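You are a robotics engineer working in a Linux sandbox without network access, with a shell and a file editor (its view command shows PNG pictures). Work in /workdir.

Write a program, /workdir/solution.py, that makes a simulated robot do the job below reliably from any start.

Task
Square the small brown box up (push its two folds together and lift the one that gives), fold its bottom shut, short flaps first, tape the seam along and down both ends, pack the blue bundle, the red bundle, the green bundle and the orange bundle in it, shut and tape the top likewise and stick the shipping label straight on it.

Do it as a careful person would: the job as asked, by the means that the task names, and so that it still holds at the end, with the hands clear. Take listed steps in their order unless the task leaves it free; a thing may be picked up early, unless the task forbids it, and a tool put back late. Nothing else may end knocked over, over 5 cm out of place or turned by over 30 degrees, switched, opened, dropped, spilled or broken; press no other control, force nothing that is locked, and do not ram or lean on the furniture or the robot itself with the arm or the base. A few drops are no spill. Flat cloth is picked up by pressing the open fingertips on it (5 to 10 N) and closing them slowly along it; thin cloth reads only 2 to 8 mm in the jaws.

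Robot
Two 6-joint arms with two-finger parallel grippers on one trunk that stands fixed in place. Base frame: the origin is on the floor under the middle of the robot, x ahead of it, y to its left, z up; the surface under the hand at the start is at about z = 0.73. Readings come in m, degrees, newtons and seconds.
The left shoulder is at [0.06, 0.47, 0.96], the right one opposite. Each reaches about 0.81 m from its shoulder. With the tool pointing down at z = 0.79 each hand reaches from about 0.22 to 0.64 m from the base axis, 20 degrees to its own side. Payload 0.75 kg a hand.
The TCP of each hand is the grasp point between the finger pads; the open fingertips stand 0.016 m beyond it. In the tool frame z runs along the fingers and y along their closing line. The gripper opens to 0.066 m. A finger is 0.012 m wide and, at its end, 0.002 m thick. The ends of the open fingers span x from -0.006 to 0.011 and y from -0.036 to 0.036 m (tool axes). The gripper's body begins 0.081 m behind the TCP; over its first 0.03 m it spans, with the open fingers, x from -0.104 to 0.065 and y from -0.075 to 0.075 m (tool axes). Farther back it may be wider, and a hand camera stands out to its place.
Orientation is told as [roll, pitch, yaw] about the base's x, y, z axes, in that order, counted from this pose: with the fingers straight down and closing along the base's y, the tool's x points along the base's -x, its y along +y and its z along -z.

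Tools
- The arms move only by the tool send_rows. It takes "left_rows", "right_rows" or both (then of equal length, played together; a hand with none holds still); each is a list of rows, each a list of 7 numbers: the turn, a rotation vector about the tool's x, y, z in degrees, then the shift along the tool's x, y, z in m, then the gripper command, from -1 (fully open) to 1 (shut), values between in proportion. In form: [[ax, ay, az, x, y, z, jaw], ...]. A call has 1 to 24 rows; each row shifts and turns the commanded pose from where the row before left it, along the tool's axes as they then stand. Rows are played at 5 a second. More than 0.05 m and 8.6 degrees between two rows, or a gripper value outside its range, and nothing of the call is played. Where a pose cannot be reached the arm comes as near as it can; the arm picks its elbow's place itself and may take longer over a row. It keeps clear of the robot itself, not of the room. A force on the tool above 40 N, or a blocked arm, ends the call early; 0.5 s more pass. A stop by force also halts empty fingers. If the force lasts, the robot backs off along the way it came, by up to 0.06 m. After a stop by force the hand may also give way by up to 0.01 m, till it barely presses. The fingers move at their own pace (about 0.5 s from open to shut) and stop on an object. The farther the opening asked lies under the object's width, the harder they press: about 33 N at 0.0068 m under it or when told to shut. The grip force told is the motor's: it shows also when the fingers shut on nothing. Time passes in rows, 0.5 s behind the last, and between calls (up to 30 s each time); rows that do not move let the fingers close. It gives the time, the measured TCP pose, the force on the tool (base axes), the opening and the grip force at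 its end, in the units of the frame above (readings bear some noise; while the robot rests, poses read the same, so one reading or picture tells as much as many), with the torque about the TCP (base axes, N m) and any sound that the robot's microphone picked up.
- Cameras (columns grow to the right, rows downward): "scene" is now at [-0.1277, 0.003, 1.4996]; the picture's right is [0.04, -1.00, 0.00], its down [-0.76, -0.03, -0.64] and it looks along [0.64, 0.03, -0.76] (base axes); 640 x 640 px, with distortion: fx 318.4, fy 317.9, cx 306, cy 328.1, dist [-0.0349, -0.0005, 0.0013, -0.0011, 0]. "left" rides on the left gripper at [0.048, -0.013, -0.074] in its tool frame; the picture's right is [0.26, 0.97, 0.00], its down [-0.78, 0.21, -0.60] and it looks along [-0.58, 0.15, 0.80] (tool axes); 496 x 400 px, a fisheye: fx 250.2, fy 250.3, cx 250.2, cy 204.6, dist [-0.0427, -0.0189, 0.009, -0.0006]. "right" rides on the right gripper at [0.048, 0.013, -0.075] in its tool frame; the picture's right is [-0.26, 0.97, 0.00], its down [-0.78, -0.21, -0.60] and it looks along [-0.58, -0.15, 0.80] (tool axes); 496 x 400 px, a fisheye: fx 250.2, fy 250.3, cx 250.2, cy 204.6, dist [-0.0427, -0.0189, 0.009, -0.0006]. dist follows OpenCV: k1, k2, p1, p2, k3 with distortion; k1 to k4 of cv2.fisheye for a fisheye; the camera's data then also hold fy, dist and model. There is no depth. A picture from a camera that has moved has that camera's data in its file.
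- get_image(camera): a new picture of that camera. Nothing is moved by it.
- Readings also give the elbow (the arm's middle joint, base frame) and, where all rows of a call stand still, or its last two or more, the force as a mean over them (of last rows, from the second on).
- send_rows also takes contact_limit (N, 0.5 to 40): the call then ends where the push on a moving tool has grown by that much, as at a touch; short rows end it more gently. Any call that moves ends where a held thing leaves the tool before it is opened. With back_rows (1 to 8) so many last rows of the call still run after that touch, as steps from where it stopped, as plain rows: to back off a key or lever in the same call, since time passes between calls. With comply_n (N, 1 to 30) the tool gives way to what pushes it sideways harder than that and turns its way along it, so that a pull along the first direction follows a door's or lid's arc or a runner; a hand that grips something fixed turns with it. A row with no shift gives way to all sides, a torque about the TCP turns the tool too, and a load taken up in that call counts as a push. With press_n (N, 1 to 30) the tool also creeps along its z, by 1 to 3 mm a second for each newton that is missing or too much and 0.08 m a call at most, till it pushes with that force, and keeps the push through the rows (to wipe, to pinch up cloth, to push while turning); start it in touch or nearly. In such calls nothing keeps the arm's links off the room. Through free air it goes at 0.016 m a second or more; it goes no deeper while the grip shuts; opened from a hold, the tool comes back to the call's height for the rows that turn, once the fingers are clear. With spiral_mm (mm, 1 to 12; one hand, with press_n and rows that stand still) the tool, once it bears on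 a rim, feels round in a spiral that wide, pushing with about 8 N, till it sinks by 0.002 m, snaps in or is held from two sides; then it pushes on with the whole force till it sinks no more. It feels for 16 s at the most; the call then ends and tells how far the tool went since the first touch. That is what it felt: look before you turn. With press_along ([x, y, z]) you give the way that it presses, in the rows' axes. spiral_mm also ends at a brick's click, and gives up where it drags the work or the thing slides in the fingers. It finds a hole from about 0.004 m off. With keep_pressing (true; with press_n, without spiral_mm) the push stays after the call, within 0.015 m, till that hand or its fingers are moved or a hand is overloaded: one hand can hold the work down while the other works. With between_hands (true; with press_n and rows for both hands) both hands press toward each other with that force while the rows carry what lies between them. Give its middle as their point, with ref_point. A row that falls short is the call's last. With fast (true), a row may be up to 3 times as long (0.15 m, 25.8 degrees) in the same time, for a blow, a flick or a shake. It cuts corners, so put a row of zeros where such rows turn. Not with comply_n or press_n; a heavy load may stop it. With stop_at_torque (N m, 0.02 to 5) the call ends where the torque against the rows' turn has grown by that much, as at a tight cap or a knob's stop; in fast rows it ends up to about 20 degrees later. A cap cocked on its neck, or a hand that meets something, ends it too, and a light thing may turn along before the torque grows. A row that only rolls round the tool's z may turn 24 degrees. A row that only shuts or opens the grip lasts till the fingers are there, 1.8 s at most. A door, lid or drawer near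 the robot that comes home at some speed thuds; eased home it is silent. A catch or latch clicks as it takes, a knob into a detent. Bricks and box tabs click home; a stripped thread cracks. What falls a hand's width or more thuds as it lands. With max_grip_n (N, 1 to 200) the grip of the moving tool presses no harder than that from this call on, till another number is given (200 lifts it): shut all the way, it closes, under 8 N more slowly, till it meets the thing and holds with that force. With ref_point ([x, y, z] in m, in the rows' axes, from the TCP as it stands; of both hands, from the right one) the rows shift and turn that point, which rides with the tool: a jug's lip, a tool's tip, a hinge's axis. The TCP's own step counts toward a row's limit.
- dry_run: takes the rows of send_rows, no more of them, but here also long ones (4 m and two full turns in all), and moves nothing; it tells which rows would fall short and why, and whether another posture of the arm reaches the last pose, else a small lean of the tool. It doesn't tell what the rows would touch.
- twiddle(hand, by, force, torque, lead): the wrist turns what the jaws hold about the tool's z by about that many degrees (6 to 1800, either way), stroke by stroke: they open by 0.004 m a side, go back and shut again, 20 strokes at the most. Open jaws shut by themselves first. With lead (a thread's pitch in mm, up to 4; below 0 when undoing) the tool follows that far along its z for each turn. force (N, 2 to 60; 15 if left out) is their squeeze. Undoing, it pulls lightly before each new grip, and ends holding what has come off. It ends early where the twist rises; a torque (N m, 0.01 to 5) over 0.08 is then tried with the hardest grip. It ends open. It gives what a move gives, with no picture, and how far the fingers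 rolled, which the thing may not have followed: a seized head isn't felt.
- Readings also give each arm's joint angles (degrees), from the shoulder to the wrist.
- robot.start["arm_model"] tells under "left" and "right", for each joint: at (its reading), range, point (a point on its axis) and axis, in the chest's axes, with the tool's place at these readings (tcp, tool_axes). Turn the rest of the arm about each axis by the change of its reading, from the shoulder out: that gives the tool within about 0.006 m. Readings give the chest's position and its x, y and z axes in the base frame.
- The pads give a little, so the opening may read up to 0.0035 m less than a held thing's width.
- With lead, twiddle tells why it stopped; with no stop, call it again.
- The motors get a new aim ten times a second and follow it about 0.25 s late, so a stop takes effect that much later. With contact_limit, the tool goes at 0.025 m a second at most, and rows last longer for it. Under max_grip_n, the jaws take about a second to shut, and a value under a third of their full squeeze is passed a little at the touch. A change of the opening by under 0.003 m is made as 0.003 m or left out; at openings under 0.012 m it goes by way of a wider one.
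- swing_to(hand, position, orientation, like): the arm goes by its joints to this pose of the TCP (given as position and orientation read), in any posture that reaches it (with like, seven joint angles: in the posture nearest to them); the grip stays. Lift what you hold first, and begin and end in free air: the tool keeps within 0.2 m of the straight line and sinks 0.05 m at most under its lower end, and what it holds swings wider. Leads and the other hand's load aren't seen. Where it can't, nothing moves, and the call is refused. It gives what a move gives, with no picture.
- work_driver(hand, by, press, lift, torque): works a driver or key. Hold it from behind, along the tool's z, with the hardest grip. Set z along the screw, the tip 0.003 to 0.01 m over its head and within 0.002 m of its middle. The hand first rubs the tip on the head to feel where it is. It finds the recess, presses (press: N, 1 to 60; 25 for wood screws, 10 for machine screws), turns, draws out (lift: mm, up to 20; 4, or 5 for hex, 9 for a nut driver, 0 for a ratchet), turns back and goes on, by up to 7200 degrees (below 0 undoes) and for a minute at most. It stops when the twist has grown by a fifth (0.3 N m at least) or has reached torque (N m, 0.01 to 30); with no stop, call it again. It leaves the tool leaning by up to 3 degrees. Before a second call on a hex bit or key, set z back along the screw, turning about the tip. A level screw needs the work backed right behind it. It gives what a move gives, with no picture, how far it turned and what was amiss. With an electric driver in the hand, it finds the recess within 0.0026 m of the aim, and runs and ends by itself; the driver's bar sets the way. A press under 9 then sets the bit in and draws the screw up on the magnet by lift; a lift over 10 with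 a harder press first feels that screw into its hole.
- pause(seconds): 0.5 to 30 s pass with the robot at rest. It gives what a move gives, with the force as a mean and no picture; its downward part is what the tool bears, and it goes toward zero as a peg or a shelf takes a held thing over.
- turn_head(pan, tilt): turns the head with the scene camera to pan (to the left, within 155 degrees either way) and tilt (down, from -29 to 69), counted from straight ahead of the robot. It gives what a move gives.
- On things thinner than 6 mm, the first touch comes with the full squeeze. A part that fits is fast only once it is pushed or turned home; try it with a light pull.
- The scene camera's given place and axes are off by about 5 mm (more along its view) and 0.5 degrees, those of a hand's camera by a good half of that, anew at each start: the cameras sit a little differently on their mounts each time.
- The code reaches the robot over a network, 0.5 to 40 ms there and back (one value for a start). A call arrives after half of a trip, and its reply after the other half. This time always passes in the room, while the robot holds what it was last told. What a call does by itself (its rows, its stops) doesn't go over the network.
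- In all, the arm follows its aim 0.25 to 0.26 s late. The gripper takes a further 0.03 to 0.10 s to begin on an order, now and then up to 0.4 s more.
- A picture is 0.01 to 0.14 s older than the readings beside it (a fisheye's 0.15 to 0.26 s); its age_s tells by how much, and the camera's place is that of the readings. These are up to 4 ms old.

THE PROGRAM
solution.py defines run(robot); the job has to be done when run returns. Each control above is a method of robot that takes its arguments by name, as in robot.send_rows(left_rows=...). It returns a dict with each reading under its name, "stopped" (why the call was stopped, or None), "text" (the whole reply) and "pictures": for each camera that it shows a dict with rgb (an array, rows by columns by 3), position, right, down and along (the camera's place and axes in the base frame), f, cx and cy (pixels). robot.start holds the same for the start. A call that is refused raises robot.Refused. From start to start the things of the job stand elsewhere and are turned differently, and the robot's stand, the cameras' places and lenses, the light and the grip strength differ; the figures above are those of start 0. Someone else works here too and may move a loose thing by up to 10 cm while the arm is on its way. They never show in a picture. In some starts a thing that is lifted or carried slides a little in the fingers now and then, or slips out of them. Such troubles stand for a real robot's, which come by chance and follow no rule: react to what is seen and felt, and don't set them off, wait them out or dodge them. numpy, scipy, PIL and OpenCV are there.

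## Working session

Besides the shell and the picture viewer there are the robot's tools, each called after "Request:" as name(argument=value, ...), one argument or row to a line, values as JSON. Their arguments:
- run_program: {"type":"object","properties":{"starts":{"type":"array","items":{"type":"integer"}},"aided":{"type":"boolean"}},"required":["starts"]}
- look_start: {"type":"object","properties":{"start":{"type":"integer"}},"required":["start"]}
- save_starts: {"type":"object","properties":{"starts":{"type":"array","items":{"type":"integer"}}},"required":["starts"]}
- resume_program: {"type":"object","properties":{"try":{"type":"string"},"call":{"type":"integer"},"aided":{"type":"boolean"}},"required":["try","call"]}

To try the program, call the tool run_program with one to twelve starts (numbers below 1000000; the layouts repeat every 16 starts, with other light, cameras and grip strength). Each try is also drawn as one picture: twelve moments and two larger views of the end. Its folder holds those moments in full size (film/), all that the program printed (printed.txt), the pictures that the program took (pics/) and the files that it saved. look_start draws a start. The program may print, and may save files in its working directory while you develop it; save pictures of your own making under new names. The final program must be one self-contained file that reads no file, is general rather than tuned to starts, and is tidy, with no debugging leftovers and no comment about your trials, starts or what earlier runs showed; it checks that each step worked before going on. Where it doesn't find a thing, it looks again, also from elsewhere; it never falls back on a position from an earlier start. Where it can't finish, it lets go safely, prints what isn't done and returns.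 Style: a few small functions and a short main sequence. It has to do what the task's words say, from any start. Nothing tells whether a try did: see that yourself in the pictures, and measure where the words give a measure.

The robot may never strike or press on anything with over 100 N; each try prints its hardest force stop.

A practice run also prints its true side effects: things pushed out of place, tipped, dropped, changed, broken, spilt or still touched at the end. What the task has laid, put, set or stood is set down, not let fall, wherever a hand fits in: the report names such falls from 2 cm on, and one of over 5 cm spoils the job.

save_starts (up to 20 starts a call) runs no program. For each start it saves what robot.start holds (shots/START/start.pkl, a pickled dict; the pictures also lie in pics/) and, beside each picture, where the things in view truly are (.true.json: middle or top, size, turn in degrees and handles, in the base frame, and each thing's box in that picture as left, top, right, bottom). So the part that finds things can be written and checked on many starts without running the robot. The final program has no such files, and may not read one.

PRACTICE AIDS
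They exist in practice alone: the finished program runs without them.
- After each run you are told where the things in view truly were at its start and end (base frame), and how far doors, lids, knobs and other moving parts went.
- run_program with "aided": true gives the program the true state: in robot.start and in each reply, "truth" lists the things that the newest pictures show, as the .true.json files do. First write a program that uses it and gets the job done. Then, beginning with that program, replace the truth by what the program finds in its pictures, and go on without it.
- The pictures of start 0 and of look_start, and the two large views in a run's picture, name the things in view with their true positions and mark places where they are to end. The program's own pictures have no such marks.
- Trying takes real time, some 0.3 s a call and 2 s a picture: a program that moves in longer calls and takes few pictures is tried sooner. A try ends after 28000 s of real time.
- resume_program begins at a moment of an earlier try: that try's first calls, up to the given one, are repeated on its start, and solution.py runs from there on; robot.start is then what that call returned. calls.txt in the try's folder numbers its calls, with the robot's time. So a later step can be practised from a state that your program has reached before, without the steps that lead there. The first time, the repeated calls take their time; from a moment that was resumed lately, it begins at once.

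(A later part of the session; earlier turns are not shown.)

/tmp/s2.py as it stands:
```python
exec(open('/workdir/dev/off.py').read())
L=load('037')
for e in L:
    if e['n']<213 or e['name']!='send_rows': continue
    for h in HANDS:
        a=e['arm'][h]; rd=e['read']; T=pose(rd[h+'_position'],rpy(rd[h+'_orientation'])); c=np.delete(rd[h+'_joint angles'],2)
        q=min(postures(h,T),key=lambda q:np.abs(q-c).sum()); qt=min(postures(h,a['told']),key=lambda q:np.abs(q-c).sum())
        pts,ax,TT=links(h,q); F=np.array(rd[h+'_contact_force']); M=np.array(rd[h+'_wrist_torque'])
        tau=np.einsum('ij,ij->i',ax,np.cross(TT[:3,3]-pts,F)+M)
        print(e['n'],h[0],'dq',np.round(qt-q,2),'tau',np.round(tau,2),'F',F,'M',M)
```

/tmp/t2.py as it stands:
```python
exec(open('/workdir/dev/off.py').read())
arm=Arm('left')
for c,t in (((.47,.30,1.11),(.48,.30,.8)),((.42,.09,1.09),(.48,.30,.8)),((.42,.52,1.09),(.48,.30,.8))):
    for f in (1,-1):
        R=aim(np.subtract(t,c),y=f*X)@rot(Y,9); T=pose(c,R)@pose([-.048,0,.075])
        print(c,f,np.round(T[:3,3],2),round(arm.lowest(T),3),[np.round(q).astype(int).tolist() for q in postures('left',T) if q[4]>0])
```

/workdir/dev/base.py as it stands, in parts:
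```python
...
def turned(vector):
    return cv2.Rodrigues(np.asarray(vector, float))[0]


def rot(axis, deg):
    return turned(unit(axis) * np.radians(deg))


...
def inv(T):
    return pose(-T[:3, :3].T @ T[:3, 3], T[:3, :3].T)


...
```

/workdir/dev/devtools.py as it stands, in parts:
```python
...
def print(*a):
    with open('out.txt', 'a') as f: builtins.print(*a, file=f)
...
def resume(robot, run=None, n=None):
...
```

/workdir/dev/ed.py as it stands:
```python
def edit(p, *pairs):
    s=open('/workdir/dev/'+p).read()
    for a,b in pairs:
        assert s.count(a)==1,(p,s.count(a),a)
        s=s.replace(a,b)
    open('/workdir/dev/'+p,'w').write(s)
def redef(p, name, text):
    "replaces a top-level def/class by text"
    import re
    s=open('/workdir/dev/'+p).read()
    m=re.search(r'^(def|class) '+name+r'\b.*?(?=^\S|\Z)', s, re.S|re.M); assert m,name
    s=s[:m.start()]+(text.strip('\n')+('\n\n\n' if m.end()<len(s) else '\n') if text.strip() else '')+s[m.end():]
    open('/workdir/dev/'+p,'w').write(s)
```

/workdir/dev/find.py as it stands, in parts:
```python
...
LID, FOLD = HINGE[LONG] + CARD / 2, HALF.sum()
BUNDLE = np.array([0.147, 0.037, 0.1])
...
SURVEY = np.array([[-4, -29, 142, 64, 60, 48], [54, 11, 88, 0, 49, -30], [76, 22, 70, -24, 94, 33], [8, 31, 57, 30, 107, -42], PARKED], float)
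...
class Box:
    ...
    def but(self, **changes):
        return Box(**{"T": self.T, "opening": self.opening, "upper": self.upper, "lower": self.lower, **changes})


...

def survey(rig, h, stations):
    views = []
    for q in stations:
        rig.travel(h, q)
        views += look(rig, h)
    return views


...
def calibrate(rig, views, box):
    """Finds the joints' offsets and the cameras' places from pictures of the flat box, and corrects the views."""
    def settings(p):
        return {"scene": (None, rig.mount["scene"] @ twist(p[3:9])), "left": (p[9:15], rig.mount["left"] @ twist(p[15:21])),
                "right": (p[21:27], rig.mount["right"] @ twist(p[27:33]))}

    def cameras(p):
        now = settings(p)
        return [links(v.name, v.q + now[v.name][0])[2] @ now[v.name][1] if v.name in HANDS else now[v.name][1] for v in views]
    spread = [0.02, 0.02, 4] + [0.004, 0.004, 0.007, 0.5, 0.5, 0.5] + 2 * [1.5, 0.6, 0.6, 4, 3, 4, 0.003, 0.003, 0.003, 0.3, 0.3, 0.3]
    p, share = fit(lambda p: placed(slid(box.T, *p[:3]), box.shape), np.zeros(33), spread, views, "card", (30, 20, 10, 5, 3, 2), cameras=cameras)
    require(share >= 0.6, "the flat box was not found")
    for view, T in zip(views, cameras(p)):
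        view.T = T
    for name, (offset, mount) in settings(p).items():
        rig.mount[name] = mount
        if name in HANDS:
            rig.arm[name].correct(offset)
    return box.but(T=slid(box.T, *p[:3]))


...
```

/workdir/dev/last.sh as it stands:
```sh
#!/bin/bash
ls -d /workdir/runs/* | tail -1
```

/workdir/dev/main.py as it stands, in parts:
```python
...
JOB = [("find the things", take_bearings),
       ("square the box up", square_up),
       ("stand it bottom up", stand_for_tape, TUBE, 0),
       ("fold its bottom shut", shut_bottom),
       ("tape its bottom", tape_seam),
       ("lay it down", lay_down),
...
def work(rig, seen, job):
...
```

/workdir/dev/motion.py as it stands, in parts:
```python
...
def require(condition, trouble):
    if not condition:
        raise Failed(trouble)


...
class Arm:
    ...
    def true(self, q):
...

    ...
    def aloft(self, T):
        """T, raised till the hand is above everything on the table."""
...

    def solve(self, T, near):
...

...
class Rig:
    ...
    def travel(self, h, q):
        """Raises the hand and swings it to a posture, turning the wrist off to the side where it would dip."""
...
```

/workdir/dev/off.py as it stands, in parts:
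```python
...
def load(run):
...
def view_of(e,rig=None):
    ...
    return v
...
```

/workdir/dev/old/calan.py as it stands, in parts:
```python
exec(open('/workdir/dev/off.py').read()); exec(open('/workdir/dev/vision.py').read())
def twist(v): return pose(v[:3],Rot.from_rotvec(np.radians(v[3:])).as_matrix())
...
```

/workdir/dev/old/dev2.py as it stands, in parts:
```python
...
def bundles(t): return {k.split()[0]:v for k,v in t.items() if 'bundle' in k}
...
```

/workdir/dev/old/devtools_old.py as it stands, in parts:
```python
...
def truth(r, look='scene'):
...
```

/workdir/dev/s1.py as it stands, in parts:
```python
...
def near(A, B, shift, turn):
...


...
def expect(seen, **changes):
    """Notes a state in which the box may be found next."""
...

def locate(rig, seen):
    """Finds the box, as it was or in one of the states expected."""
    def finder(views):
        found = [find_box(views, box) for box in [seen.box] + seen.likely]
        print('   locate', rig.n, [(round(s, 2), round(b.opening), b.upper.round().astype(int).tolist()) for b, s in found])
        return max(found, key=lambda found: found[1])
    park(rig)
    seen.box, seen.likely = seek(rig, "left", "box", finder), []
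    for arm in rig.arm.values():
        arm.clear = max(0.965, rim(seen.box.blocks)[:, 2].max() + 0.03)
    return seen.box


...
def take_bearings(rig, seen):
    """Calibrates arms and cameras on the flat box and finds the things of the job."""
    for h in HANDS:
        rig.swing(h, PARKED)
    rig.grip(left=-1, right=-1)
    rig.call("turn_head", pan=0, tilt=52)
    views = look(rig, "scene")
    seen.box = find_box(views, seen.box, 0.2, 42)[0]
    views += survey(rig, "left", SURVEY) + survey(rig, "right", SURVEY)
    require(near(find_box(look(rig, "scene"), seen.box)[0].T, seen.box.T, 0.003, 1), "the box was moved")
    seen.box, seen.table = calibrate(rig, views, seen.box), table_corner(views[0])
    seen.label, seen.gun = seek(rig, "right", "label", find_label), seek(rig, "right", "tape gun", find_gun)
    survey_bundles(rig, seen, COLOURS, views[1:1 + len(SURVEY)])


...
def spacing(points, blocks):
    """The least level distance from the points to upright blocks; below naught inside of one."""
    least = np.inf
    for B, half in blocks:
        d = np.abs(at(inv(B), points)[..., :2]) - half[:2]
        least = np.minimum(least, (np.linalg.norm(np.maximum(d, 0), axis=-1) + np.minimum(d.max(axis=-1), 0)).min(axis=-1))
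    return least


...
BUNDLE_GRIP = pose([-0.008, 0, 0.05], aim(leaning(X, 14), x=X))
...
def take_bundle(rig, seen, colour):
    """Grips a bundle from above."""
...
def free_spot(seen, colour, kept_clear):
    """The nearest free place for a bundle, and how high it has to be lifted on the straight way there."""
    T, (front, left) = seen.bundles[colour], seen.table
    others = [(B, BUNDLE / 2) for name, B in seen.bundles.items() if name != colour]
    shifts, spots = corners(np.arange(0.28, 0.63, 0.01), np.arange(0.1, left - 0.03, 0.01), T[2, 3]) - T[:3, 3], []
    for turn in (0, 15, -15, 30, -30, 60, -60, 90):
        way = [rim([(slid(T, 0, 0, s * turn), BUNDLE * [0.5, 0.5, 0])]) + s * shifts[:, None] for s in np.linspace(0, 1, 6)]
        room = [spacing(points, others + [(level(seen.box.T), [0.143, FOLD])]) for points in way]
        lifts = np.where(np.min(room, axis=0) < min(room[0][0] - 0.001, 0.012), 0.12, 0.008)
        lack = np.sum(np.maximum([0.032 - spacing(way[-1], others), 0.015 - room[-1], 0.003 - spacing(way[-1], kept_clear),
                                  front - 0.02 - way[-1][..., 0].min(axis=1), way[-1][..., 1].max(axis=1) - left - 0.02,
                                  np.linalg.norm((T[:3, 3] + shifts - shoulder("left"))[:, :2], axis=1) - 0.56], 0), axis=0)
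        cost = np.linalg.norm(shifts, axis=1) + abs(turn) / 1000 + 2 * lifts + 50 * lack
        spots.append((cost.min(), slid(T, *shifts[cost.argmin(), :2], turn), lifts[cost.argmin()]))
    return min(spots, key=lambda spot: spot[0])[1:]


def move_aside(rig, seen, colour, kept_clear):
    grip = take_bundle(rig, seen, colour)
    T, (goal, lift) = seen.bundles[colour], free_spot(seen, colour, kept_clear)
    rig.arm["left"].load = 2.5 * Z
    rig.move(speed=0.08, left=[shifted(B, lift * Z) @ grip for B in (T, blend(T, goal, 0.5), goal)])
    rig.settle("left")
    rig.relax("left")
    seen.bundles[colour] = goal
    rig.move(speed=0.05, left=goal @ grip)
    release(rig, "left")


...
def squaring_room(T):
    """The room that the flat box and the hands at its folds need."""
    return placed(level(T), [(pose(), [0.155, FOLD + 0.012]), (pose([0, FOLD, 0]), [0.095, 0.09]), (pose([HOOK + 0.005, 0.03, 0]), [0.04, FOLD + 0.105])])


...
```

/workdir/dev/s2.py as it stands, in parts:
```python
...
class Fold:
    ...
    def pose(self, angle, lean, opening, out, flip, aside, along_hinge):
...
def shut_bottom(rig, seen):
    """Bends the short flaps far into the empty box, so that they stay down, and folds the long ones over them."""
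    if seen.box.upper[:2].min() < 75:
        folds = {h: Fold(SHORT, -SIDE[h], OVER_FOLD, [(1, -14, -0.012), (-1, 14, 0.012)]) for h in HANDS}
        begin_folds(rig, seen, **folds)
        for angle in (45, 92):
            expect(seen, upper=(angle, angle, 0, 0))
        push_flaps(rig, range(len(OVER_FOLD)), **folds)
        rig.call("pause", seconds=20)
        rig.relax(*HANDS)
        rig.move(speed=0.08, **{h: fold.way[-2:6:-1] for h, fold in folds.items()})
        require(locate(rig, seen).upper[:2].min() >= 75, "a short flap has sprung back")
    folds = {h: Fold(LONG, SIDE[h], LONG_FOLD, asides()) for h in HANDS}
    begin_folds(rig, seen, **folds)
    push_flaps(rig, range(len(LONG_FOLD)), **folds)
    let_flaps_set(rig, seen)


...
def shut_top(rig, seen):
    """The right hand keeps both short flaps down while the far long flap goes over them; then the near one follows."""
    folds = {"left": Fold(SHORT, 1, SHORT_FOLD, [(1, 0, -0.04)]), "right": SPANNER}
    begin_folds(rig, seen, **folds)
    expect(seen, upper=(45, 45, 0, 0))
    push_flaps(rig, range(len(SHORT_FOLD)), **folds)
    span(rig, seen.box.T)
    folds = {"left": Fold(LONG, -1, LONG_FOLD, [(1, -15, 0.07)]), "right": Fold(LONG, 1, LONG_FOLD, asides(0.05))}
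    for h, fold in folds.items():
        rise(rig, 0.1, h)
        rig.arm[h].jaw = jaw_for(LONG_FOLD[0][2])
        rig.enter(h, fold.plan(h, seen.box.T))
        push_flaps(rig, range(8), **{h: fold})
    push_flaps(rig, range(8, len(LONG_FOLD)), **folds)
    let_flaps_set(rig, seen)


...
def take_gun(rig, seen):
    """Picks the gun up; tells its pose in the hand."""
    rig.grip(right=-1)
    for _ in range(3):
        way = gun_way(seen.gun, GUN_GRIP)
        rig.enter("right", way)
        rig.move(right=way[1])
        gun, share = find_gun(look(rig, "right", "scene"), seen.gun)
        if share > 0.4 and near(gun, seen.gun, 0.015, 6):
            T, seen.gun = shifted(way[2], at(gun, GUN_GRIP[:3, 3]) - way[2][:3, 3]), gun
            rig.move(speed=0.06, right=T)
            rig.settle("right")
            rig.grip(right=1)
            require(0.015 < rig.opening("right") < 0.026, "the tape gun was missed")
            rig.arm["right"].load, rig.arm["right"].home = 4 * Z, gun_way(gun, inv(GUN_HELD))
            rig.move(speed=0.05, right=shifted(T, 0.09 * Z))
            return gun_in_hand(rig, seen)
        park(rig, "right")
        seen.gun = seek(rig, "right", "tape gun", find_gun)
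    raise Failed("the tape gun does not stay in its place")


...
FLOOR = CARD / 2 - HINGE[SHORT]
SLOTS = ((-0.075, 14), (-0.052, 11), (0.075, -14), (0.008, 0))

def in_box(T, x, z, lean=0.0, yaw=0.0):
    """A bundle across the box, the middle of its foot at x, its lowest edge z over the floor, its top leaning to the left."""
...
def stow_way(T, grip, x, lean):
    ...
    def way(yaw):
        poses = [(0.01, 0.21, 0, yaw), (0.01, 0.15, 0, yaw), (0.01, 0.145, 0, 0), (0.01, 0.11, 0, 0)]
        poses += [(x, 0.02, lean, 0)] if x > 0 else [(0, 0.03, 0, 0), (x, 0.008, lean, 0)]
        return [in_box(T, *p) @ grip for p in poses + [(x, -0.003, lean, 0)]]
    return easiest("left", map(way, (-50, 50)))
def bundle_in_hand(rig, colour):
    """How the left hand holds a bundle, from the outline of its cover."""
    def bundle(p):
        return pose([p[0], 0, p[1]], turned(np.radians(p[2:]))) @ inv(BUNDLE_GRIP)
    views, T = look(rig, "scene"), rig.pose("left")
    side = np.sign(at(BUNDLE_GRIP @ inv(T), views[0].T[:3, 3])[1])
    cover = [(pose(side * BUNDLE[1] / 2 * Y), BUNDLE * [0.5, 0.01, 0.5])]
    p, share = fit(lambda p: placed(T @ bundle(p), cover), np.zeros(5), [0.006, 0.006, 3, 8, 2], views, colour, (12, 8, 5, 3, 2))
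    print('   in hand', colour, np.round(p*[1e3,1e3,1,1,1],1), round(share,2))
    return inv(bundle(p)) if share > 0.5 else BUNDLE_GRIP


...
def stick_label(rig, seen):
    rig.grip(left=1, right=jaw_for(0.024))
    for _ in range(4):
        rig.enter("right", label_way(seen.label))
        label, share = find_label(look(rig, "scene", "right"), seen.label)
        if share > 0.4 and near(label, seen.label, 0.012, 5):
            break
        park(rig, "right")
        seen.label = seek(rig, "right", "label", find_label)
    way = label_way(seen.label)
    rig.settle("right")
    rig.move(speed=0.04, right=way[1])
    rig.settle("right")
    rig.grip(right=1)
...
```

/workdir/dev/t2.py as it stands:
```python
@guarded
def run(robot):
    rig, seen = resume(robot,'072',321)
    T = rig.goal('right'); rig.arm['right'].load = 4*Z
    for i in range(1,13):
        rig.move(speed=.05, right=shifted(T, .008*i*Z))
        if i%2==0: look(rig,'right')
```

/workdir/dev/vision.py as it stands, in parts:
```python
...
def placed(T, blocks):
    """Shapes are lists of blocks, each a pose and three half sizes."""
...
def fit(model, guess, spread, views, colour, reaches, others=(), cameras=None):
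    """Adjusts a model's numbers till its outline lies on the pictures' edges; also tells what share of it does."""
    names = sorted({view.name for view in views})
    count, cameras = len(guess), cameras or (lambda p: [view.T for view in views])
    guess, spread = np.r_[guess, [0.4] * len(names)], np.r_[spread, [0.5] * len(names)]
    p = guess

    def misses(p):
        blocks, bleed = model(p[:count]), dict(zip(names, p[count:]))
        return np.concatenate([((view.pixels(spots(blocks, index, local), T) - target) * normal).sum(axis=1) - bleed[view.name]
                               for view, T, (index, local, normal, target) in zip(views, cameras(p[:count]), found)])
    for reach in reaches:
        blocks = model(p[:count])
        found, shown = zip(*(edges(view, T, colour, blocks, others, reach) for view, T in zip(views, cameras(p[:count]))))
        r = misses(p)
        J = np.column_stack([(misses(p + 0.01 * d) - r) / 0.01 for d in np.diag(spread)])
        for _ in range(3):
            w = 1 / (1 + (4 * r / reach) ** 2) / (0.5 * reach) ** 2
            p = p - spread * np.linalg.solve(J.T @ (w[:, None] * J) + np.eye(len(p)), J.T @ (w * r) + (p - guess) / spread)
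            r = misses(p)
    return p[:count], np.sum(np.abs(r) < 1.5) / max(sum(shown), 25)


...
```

```bash
cd /workdir; python3 - <<'E'
exec(open('dev/ed.py').read())
edit('s1.py',("BUNDLE * [0.5, 0.5, 0])]) + s * shifts","BUNDLE * [0.5, 0.5, 0.1])]) + s * shifts"),
("(pose([0, FOLD, 0]), [0.095, 0.09])","(pose([0, FOLD, 0]), [0.1, 0.103])"),
('''    grip = take_bundle(rig, seen, colour)
    T, (goal, lift)''','''    if near(free_spot(seen, colour, kept_clear)[0], seen.bundles[colour], 0.005, 5):
        return
    grip = take_bundle(rig, seen, colour)
    T, (goal, lift)'''),
("[(round(s, 2), round(b.opening)","[(round(float(s), 2), round(b.opening)"),
('''seek(rig, "left", "box", finder)''','''seek(rig, "box", finder, left=SURVEY[::4], right=SURVEY[::4])'''),
('''seen.label, seen.gun = seek(rig, "right", "label", find_label), seek(rig, "right", "tape gun", find_gun)''','''seen.label, seen.gun = seek(rig, "label", find_label, right=SURVEY), seek(rig, "tape gun", find_gun, right=SURVEY)'''))
redef('s1.py','seek','''
def seek(rig, what, finder, **stations):
    """What the finder sees in the scene picture or, failing that, in the hands' pictures from these stations as well."""
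    found, share = finder(look(rig, "scene"))
    if share < 0.5:
        views = [view for h, postures in stations.items() for view in survey(rig, h, postures)] + look(rig, "scene")
        found, share = max((finder(views[i:] + views[:i]) for i in range(len(views))), key=lambda found: found[1])
    require(share >= 0.35, f"the {what} was not found")
    return found
''')
edit('find.py',('''        rig.travel(h, q)
''','''        rig.travel(h, arm.solve(arm.aloft(arm.true(q)), q))
'''),('''def survey(rig, h, stations):
    views = []''','''def survey(rig, h, stations):
    arm, views = rig.arm[h], []'''),("require(share >= 0.6,","require(share >= 0.55,"))
edit('vision.py',('''    return p[:count], np.sum(np.abs(r) < 1.5) / max(sum(shown), 25)''','''    slack = np.concatenate([np.full(len(index), 2.0 if view.fisheye else 1.0) for view, (index, *_) in zip(views, found)])
    return p[:count], np.exp(-(r / slack) ** 2).sum() / max(sum(shown), 25)'''))
edit('s2.py',('''seek(rig, "right", "tape gun", find_gun)''','''seek(rig, "tape gun", find_gun, right=SURVEY)'''),
('''seek(rig, "right", "label", find_label)''','''seek(rig, "label", find_label, right=SURVEY)'''),
('''    if seen.box.upper[:2].min() < 75:
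''','''    if seen.box.upper[2:].max() < 15:
'''),
('''        for angle in (45, 92):
            expect(seen, upper=(angle, angle, 0, 0))
''','''        seen.box = seen.box.but(upper=(92, 92, 0, 0))
'''),
('''        require(locate(rig, seen).upper[:2].min() >= 75, "a short flap has sprung back")
''','''        locate(rig, seen)
'''),
('''    expect(seen, upper=(45, 45, 0, 0))
''',''),
('''        poses += [(x, 0.02, lean, 0)] if x > 0 else [(0, 0.03, 0, 0), (x, 0.008, lean, 0)]
        return [in_box(T, *p) @ grip for p in poses + [(x, -0.003, lean, 0)]]''','''        poses += [(0.01 + 0.35 * x, 0.012, 0.4 * lean, 0), (x, 0.008, lean, 0), (x, -0.003, lean, 0)]
        return [in_box(T, *p) @ grip for p in poses]'''),
("SLOTS = ((-0.075, 14), (-0.052, 11), (0.075, -14), (0.008, 0))","SLOTS = ((-0.074, 15), (-0.052, 11), (0.074, -15), (0.008, 0))"),
('''pose([p[0], 0, p[1]], turned(np.radians(p[2:]))) @ inv(BUNDLE_GRIP)''','''pose([p[0], 0, p[1]], rot(Y, p[2])) @ inv(BUNDLE_GRIP)'''),
('''    cover = [(pose(side * BUNDLE[1] / 2 * Y), BUNDLE * [0.5, 0.01, 0.5])]
    p, share = fit(lambda p: placed(T @ bundle(p), cover), np.zeros(5), [0.006, 0.006, 3, 8, 2], views, colour, (12, 8, 5, 3, 2))
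    print('   in hand', colour, np.round(p*[1e3,1e3,1,1,1],1), round(share,2))''','''    cover = [(pose([0, side * BUNDLE[1] / 2, -0.0015]), BUNDLE * [0.5, 0.01, 0.485])]
    p, share = fit(lambda p: placed(T @ bundle(p), cover), np.zeros(3), [0.006, 0.006, 8], views, colour, (12, 8, 5, 3, 2))
    print('   in hand', colour, np.round(p*[1e3,1e3,1],1), round(share,2))'''))
E
dev/build.sh base motion vision find s1 s2 main devtools t3
cat > /tmp/b3.py <<'E'
exec(open('/workdir/dev/off.py').read())
for _p in ['s1','s2']: exec(open(f'/workdir/dev/{_p}.py').read())
for run in ('071_start10','074_start11','074_start5'):
  for e in load(run):
    if e['name']=='get_image' and e['camera']=='scene' and e['stack'][:2]==['pack','reach_for_box']:
        v=view_of(e); t=max((t for t in v.truth.values() if 'bundle' in t['name']),key=lambda t:t['centre'][2]); c=t['name'].split()[0]
        b=pickle.loads(e['seen'])['box']['T']; 
        look=lambda *a:[v]; g=bundle_in_hand(v.rig,c); T=v.rig.pose('left')@inv(g); N=v.rig.pose('left')@inv(BUNDLE_GRIP); exec(open('/workdir/dev/find.py').read())
        print(run,e['n'],np.round((T[:3,3]-t['centre'])*1e3),np.round((N[:3,3]-t['centre'])*1e3),t['tilt'],round(np.degrees(np.arccos(T[2,2])),1),round(np.degrees(np.arccos(N[2,2])),1))
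E
python3 /tmp/b3.py | paste - - | cut -c1-150
```

```text
   in hand blue [ 8.7 -7.2  0.8] 0.89	071_start10 525 [-7.  3.  4.] [ 0. -5. -1.] 1 0.7 0.0
   in hand red [ 3.6 -7.1  0.4] 0.84	071_start10 566 [-7.  3.  5.] [-4. -2. -1.] 1 0.3 0.7
   in hand green [ 3.6 -3.7 -1. ] 0.83	071_start10 608 [-7.  2.  4.] [-5. -0.  2.] 1 1.0 0.2
   in hand orange [6.  0.5 5.3] 0.29	071_start10 682 [-12.  -7.   8.] [-12.  -7.   8.] 13 0.5 0.5
   in hand blue [ 3.5 -7.9  0.1] 0.76	074_start11 763 [ 1. -1.  5.] [ 4. -5. -2.] 1 0.1 0.1
   in hand red [ 3.1 -7.8 -0.8] 0.85	074_start11 803 [ 1. -0.  4.] [ 4. -3. -2.] 1 1.3 0.5
   in hand green [11.4 -9.7  0.1] 0.73	074_start11 843 [ 1. -1.  3.] [  9. -12.  -3.] 1 0.0 0.1
   in hand green [ 4.5 -8.8  1.5] 0.63	074_start11 889 [-1. -1.  5.] [ 4. -8. -3.] 3 1.5 0.2
   in hand green [ 4.8 -9.4 -0.5] 0.73	074_start11 934 [ 1. -1.  3.] [ 5. -6. -5.] 1 0.9 0.4
   in hand green [ 6.2 -9.9 -0.4] 0.71	074_start11 978 [-0. -1.  5.] [ 5. -7. -3.] 2 1.4 1.0
   in hand blue [ 3.5 -4.7 -0.2] 0.83	074_start5 642 [-2.  1.  4.] [ 0. -3. -0.] 1 0.2 0.3
   in hand red [-2.5 -3.8 -1. ] 0.89	074_start5 684 [-2.  1.  3.] [-3.  3. -1.] 1 1.8 0.8
   in hand green [ 1.4 -7.9 -1.2] 0.74	074_start5 726 [-3.  1.  4.] [-2. -0. -4.] 0 0.9 0.3
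   in hand green [ 2.8 -5.9 -1.4] 0.81	074_start5 815 [-2.  1.  4.] [-0. -1. -1.] 1 1.4 0.1
```

```bash
cd /workdir; sed -i 's/cover = \[(pose(\[0, side \* BUNDLE\[1\] \/ 2, -0.0015\]), BUNDLE \* \[0.5, 0.01, 0.485\])\]/cover = [(pose([0, side * 0.0155, 0]), BUNDLE * [0.5, 0.01, 0.48])]/' dev/s2.py; python3 /tmp/b3.py | paste - - | cut -c1-150
```

```text
   in hand blue [ 8.3 -1.7  0.6] 0.9	071_start10 525 [-5.  2. -1.] [ 0. -5. -1.] 1 0.6 0.0
   in hand red [ 3.1 -1.9  0.2] 0.86	071_start10 566 [-6.  1. -0.] [-4. -2. -1.] 1 0.6 0.7
   in hand green [ 3.3  1.3 -1.4] 0.86	071_start10 608 [-6.  1. -1.] [-5. -0.  2.] 1 1.4 0.2
   in hand orange [-0.5 -1.1 10.1] 0.31	071_start10 682 [-12.  -7.   8.] [-12.  -7.   8.] 13 0.5 0.5
   in hand blue [ 3.3 -3.2 -0.3] 0.74	074_start11 763 [ 2. -2. -0.] [ 4. -5. -2.] 1 0.3 0.1
   in hand red [ 2.5 -2.6 -1.2] 0.85	074_start11 803 [ 2. -2. -1.] [ 4. -3. -2.] 1 1.7 0.5
   in hand green [11.2 -5.5 -0.8] 0.77	074_start11 843 [ 2. -2. -1.] [  9. -12.  -3.] 1 0.9 0.1
   in hand green [ 4.1 -3.8  1.3] 0.63	074_start11 889 [-0. -3. -0.] [ 4. -8. -3.] 3 1.3 0.2
   in hand green [ 4.6 -4.6 -1.1] 0.77	074_start11 934 [ 2. -3. -2.] [ 5. -6. -5.] 1 1.5 0.4
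   in hand green [ 5.8 -4.9 -0.8] 0.75	074_start11 978 [ 1. -2. -0.] [ 5. -7. -3.] 2 1.8 1.0
   in hand blue [ 2.8  0.6 -0.4] 0.83	074_start5 642 [-1. -1. -1.] [ 0. -3. -0.] 1 0.3 0.3
   in hand red [-3.1  1.3 -1.4] 0.88	074_start5 684 [-0. -0. -2.] [-3.  3. -1.] 1 2.2 0.8
   in hand green [ 0.7 -2.5 -1. ] 0.76	074_start5 726 [-2.  0. -2.] [-2. -0. -4.] 0 0.6 0.3
   in hand green [ 2.2 -0.5 -1.3] 0.82	074_start5 815 [-1. -1. -1.] [-0. -1. -1.] 1 1.3 0.1
```

```bash
cd /workdir; python3 - <<'E'
exec(open('dev/ed.py').read())
edit('s1.py',('''    found, share = finder(look(rig, "scene"))
''','''    found, share = finder(look(rig, "scene"))
    if what != 'box': print('   seek', what, round(share, 2))
'''))
edit('find.py',('''    require(share >= 0.55,''','''    print('   calibrated', round(share, 2))
    require(share >= 0.55,'''))
edit('s2.py',('''        if share > 0.4 and near(gun, seen.gun, 0.015, 6):''','''        print('   hover gun', round(share, 2))
        if share > 0.35 and near(gun, seen.gun, 0.015, 6):'''),
('''        if share > 0.4 and near(label, seen.label, 0.012, 5):''','''        print('   hover label', round(share, 2))
        if share > 0.35 and near(label, seen.label, 0.012, 5):'''))
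E
cat > dev/res.sh <<'E'
#!/bin/bash
# res.sh RUN CALL JOBINDEX [python lines before] : builds a resume program
cd /workdir; printf '@guarded\ndef run(robot):\n    rig, seen = resume(robot, "%s", %s)\n    %s\n    work(rig, seen, JOB[%s:])\n' "$1" "$2" "${4:-pass}" "$3" > dev/t2.py; dev/build.sh base motion vision find s1 s2 main devtools t2
E
chmod +x dev/res.sh; dev/res.sh 074 704 9
```

```text
(no output)
```

Request:
resume_program(
  try="074_start5",
  call=704,
  aided=true,
)

```text
start 5: the program ran to its end; ended at 915 s after 42 calls; force stops 0; side effects: none; picture: runs/075_start5/film.png
truly, at the start (base frame, m): small brown box middle [0.446, 0.072, 0.732], turned -90.0 degrees; blue bundle middle [0.3, 0.284, 0.78], turned -77.0 degrees; small brown box inside top [0.391, 0.072, 0.816], turned -90.0 degrees; red bundle middle [0.401, 0.361, 0.78], turned 96.0 degrees; green bundle middle [0.498, 0.233, 0.78], turned -14.0 degrees; orange bundle middle [0.663, 0.321, 0.78], turned 45.0 degrees; shipping label middle [0.49, -0.265, 0.805], turned -93.0 degrees; small brown box back bottom flap middle [0.343, -0.092, 0.741], turned to 0.0 degrees (shut 90.0, open 0.0); small brown box back wall middle [0.446, -0.092, 0.741], turned to 178.0 degrees (shut 90.0, open 0.0); small brown box front bottom flap middle [0.343, 0.072, 0.732], turned to 0.0 degrees (shut 90.0, open 0.0); small brown box left bottom flap middle [0.347, 0.1, 0.739], turned to 0.0 degrees (shut 90.0, open 0.0); small brown box left wall middle [0.446, 0.1, 0.739], turned to 2.0 degrees (shut 90.0, open 0.0); small brown box back top flap middle [0.549, -0.092, 0.741], turned to 0.0 degrees (shut 90.0, open 0.0); label feeder middle [0.516, -0.267, 0.767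], turned -93.0 degrees; small brown box front top flap middle [0.549, 0.072, 0.732], turned to 0.0 degrees (shut 90.0, open 0.0); small brown box left top flap middle [0.545, 0.1, 0.739], turned to 0.0 degrees (shut 90.0, open 0.0)
truly, at the end (base frame, m): small brown box middle [0.446, 0.023, 0.792], turned -93.0 degrees; blue bundle middle [0.357, -0.066, 0.787], turned 178.0 degrees; small brown box inside top [0.362, 0.028, 0.738], turned -93.0 degrees; red bundle middle [0.361, -0.029, 0.787], turned -2.0 degrees; green bundle middle [0.365, 0.103, 0.787], turned -3.0 degrees; orange bundle middle [0.663, 0.321, 0.78], turned 45.0 degrees; shipping label middle [0.49, -0.265, 0.805], turned -93.0 degrees; red tape gun middle [0.474, -0.488, 0.759], turned 28.0 degrees; small brown box left top flap middle [0.368, 0.137, 0.891], turned to -0.1 degrees (shut 90.0, open 0.0); label feeder middle [0.516, -0.267, 0.767], turned -93.0 degrees; small brown box right top flap middle [0.356, -0.086, 0.891], turned to 0.0 degrees (shut 90.0, open 0.0); small brown box left wall middle [0.368, 0.137, 0.792], turned to 88.5 degrees (shut 90.0, open 0.0)
truly, parts that move: small brown box back bottom flap turns from 90 (shut) to 0 (open) degrees: 0 at the start, -1.5 to 90.4 on the way, 90.1 at the end; small brown box back wall turns from 90 (shut) to 0 (open) degrees: 178 at the start, 45 to 178 on the way, 91.5 at the end; small brown box front bottom flap turns from 90 (shut) to 0 (open) degrees: 0 at the start, -1.2 to 90.4 on the way, 90.1 at the end; small brown box left bottom flap turns from 90 (shut) to 0 (open) degrees: 0 at the start, -1 to 151.6 on the way, 89.9 at the end; small brown box left wall turns from 90 (shut) to 0 (open) degrees: 2 at the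 start, 2 to 135 on the way, 88.5 at the end; small brown box back top flap turns from 90 (shut) to 0 (open) degrees: 0 at the start, -1.6 to 4.5 on the way, -0.1 at the end; small brown box front top flap turns from 90 (shut) to 0 (open) degrees: 0 at the start, -1.9 to 6.9 on the way, 1 at the end; small brown box left top flap turns from 90 (shut) to 0 (open) degrees: 0 at the start, -0.2 to 1.6 on the way, -0.1 at the end
```

```bash
cd /workdir; cut -c1-170 $(dev/last.sh)/out.txt
```

```text
RESUMED 704
   in hand green [ 1.  -3.  -1.4] 0.77
   locate 746 [(0.88, 92, [0, 0, -2, -1])]
EXC ValueError('setting an array element with a sequence. The requested array has an inhomogeneous shape after 1 dimensions. The detected shape was (6,) + inhomogeneous p
```

```bash
cd /workdir; python3 - <<'E'
exec(open('dev/ed.py').read())
edit('s1.py',("    least = np.inf\n","    least = np.full(points.shape[:-2], 1.0)\n"))
E
python3 dev/trace.py 075 728 742 -t bF -d 3 | sed 's/ bl\[[^ ]* [^ ]* [^ ]*//; s/ re\[[^ ]* [^ ]* [^ ]*//;s/ or\[[^ ]* [^ ]* [^ ]*//' | cut -c1-150; dev/res.sh 075 746 10
```

```text
== 075_start5 746 calls 914.9 s
729 pack/_played box[362 25 792] az87 th88 b1 f1 L[1 -0 -5]F[-7 10 -9] gr[362 40 993]y-53t1
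730 pack/_played box[362 25 792] az87 th88 b1 f1 L[1 1 -9]F[  7 -10  -2] gr[361 41 929]y-53t1
731 pack/_played box[362 25 792] az87 th88 b1 f1 L[1 1 -6]F[-3  5 -4] gr[361 40 927]y-3t2
732 pack/_played box[362 25 792] az87 th88 b1 f1 L[2 -1 -6]F[1 0 0] gr[362 39 892]y-3t1
733 pack/_played box[362 25 792] az87 th88 b1 f1 L[-1 2 -6]F[ 0  0 -1] gr[359 61 796]y-3t6
734 pack/_played box[362 25 792] az87 th88 b1 f1 L[-0 2 -6]F[-4  8 -2] gr[362 92 793]y-3t15
735 pack/_played box[362 25 792] az87 th88 b1 f1 L[1 0 3]F[ 1 -3 11] gr[364 90 790]y-3t15
738 pack/release box[362 25 792] az87 th88 f1 L[0 1 -0]F[ 0  1 -5] gr[365 102 788]y-3t1
739 pack/rise box[362 26 792] az87 th88 f1 L[-1 0 2]F[ 1  0 -4] gr[365 103 787]y-3
```

Request:
resume_program(
  try="075_start5",
  call=746,
  aided=true,
)

```text
start 5: the program ran to its end; ended at 1306 s after 333 calls; force stops 0; side effects: none; picture: runs/076_start5/film.png
truly, at the start (base frame, m): small brown box middle [0.446, 0.072, 0.732], turned -90.0 degrees; blue bundle middle [0.3, 0.284, 0.78], turned -77.0 degrees; small brown box inside top [0.391, 0.072, 0.816], turned -90.0 degrees; red bundle middle [0.401, 0.361, 0.78], turned 96.0 degrees; green bundle middle [0.498, 0.233, 0.78], turned -14.0 degrees; orange bundle middle [0.663, 0.321, 0.78], turned 45.0 degrees; shipping label middle [0.49, -0.265, 0.805], turned -93.0 degrees; small brown box back bottom flap middle [0.343, -0.092, 0.741], turned to 0.0 degrees (shut 90.0, open 0.0); small brown box back wall middle [0.446, -0.092, 0.741], turned to 178.0 degrees (shut 90.0, open 0.0); small brown box front bottom flap middle [0.343, 0.072, 0.732], turned to 0.0 degrees (shut 90.0, open 0.0); small brown box left bottom flap middle [0.347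, 0.1, 0.739], turned to 0.0 degrees (shut 90.0, open 0.0); small brown box left wall middle [0.446, 0.1, 0.739], turned to 2.0 degrees (shut 90.0, open 0.0); small brown box back top flap middle [0.549, -0.092, 0.741], turned to 0.0 degrees (shut 90.0, open 0.0); label feeder middle [0.516, -0.267, 0.767], turned -93.0 degrees; small brown box front top flap middle [0.549, 0.072, 0.732], turned to 0.0 degrees (shut 90.0, open 0.0); small brown box left top flap middle [0.545, 0.1, 0.739], turned to 0.0 degrees (shut 90.0, open 0.0)
truly, at the end (base frame, m): small brown box middle [0.421, 0.025, 0.792], turned -30.0 degrees; blue bundle middle [0.46, -0.094, 0.787], turned -118.0 degrees; red bundle middle [0.429, -0.074, 0.787], turned 62.0 degrees; green bundle middle [0.313, -0.012, 0.787], turned 61.0 degrees; orange bundle middle [0.371, -0.047, 0.783], turned 61.0 degrees; shipping label middle [0.36, -0.084, 0.855], turned 60.0 degrees; red tape gun middle [0.471, -0.493, 0.759], turned 32.0 degrees; label feeder middle [0.516, -0.267, 0.767], turned -93.0 degrees; small brown box back top flap middle [0.362, -0.087, 0.853], turned to 90.2 degrees (shut 90.0, open 0.0); small brown box back wall middle [0.341, -0.123, 0.792], turned to 91.5 degrees (shut 90.0, open 0.0); small brown box right top flap middle [0.441, -0.084, 0.849], turned to 89.9 degrees (shut 90.0, open 0.0)
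truly, parts that move: small brown box back bottom flap turns from 90 (shut) to 0 (open) degrees: 0 at the start, 0 to 90.2 on the way, 90 at the end; small brown box back wall turns from 90 (shut) to 0 (open) degrees: 178 at the start, 91.5 to 178 on the way, 91.5 at the end; small brown box front bottom flap turns from 90 (shut) to 0 (open) degrees: 0 at the start, 0 to 90.1 on the way, 90 at the end; small brown box left bottom flap turns from 90 (shut) to 0 (open) degrees: 0 at the start, 0 to 89.9 on the way, 89.7 at the end; small brown box left wall turns from 90 (shut) to 0 (open) degrees: 2 at the start, 2 to 88.5 on the way, 88.5 at the end; small brown box back top flap turns from 90 (shut) to 0 (open) degrees: 0 at the start, -0.1 to 90.3 on the way, 90.2 at the end; small brown box front top flap turns from 90 (shut) to 0 (open) degrees: 0 at the start, 0 to 90.3 on the way, 90.2 at the end; small brown box left top flap turns from 90 (shut) to 0 (open) degrees: 0 at the start, -1.6 to 100.7 on the way, 89.9 at the end
```

```bash
cd /workdir; cut -c1-250 $(dev/last.sh)/out.txt
```

```text
RESUMED 746
   in hand orange [ 4.4  6.1 -4.1] 0.81
   locate 809 [(0.89, 92, [0, 0, -2, -1])]
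   locate 838 [(0.36, 91, [3, -4, -2, -6]), (0.84, 91, [0, -3, -1, 1]), (0.84, 91, [1, -3, -1, 0])]
   locate 901 [(0.52, 91, [1, -5, -1, 1]), (0.92, 91, [90, 90, 53, 54])]
   hover gun 0.55
gun 918 [-9.8  0.5  2.1 -0.5 -1.2] 0.55
   REFUSED 922 swing_to it found no way there; nothing moved
gun 936 [-6.6  0.9 -3.2  0.9 -1.9] 0.49
   SOUND 959 tape_seam/roll/move heard: snap, rip
   SOUND 965 tape_seam/roll/move heard: snap
   laid [True, True, True, True] ripripsnap, ripsnap
gun 972 [-6.2  1.8 -3.  -4.5 -1.6] 0.49
   locate 990 [(0.76, 91, [90, 90, 54, 55]), (0.84, 91, [90, 90, 89, 90])]
   hover label 0.74
   REFUSED 1010 swing_to it found no way there; nothing moved
   locate 1077 [(0.85, 91, [90, 90, 89, 90])]
All done.
```

```bash
cd /workdir; ls runs/076_start5 runs/076_start5/film; cat runs/076_start5/printed.txt | head -20
```

```text
runs/076_start5:
calls.txt
film
film.png
log.pkl
out.txt
pics
printed.txt
solution.py

runs/076_start5/film:
00_873s.png
01_922s.png
02_955s.png
03_976s.png
04_1007s.png
05_1082s.png
06_1100s.png
07_1127s.png
08_1188s.png
09_1210s.png
10_1244s.png
11_1306s.png
```

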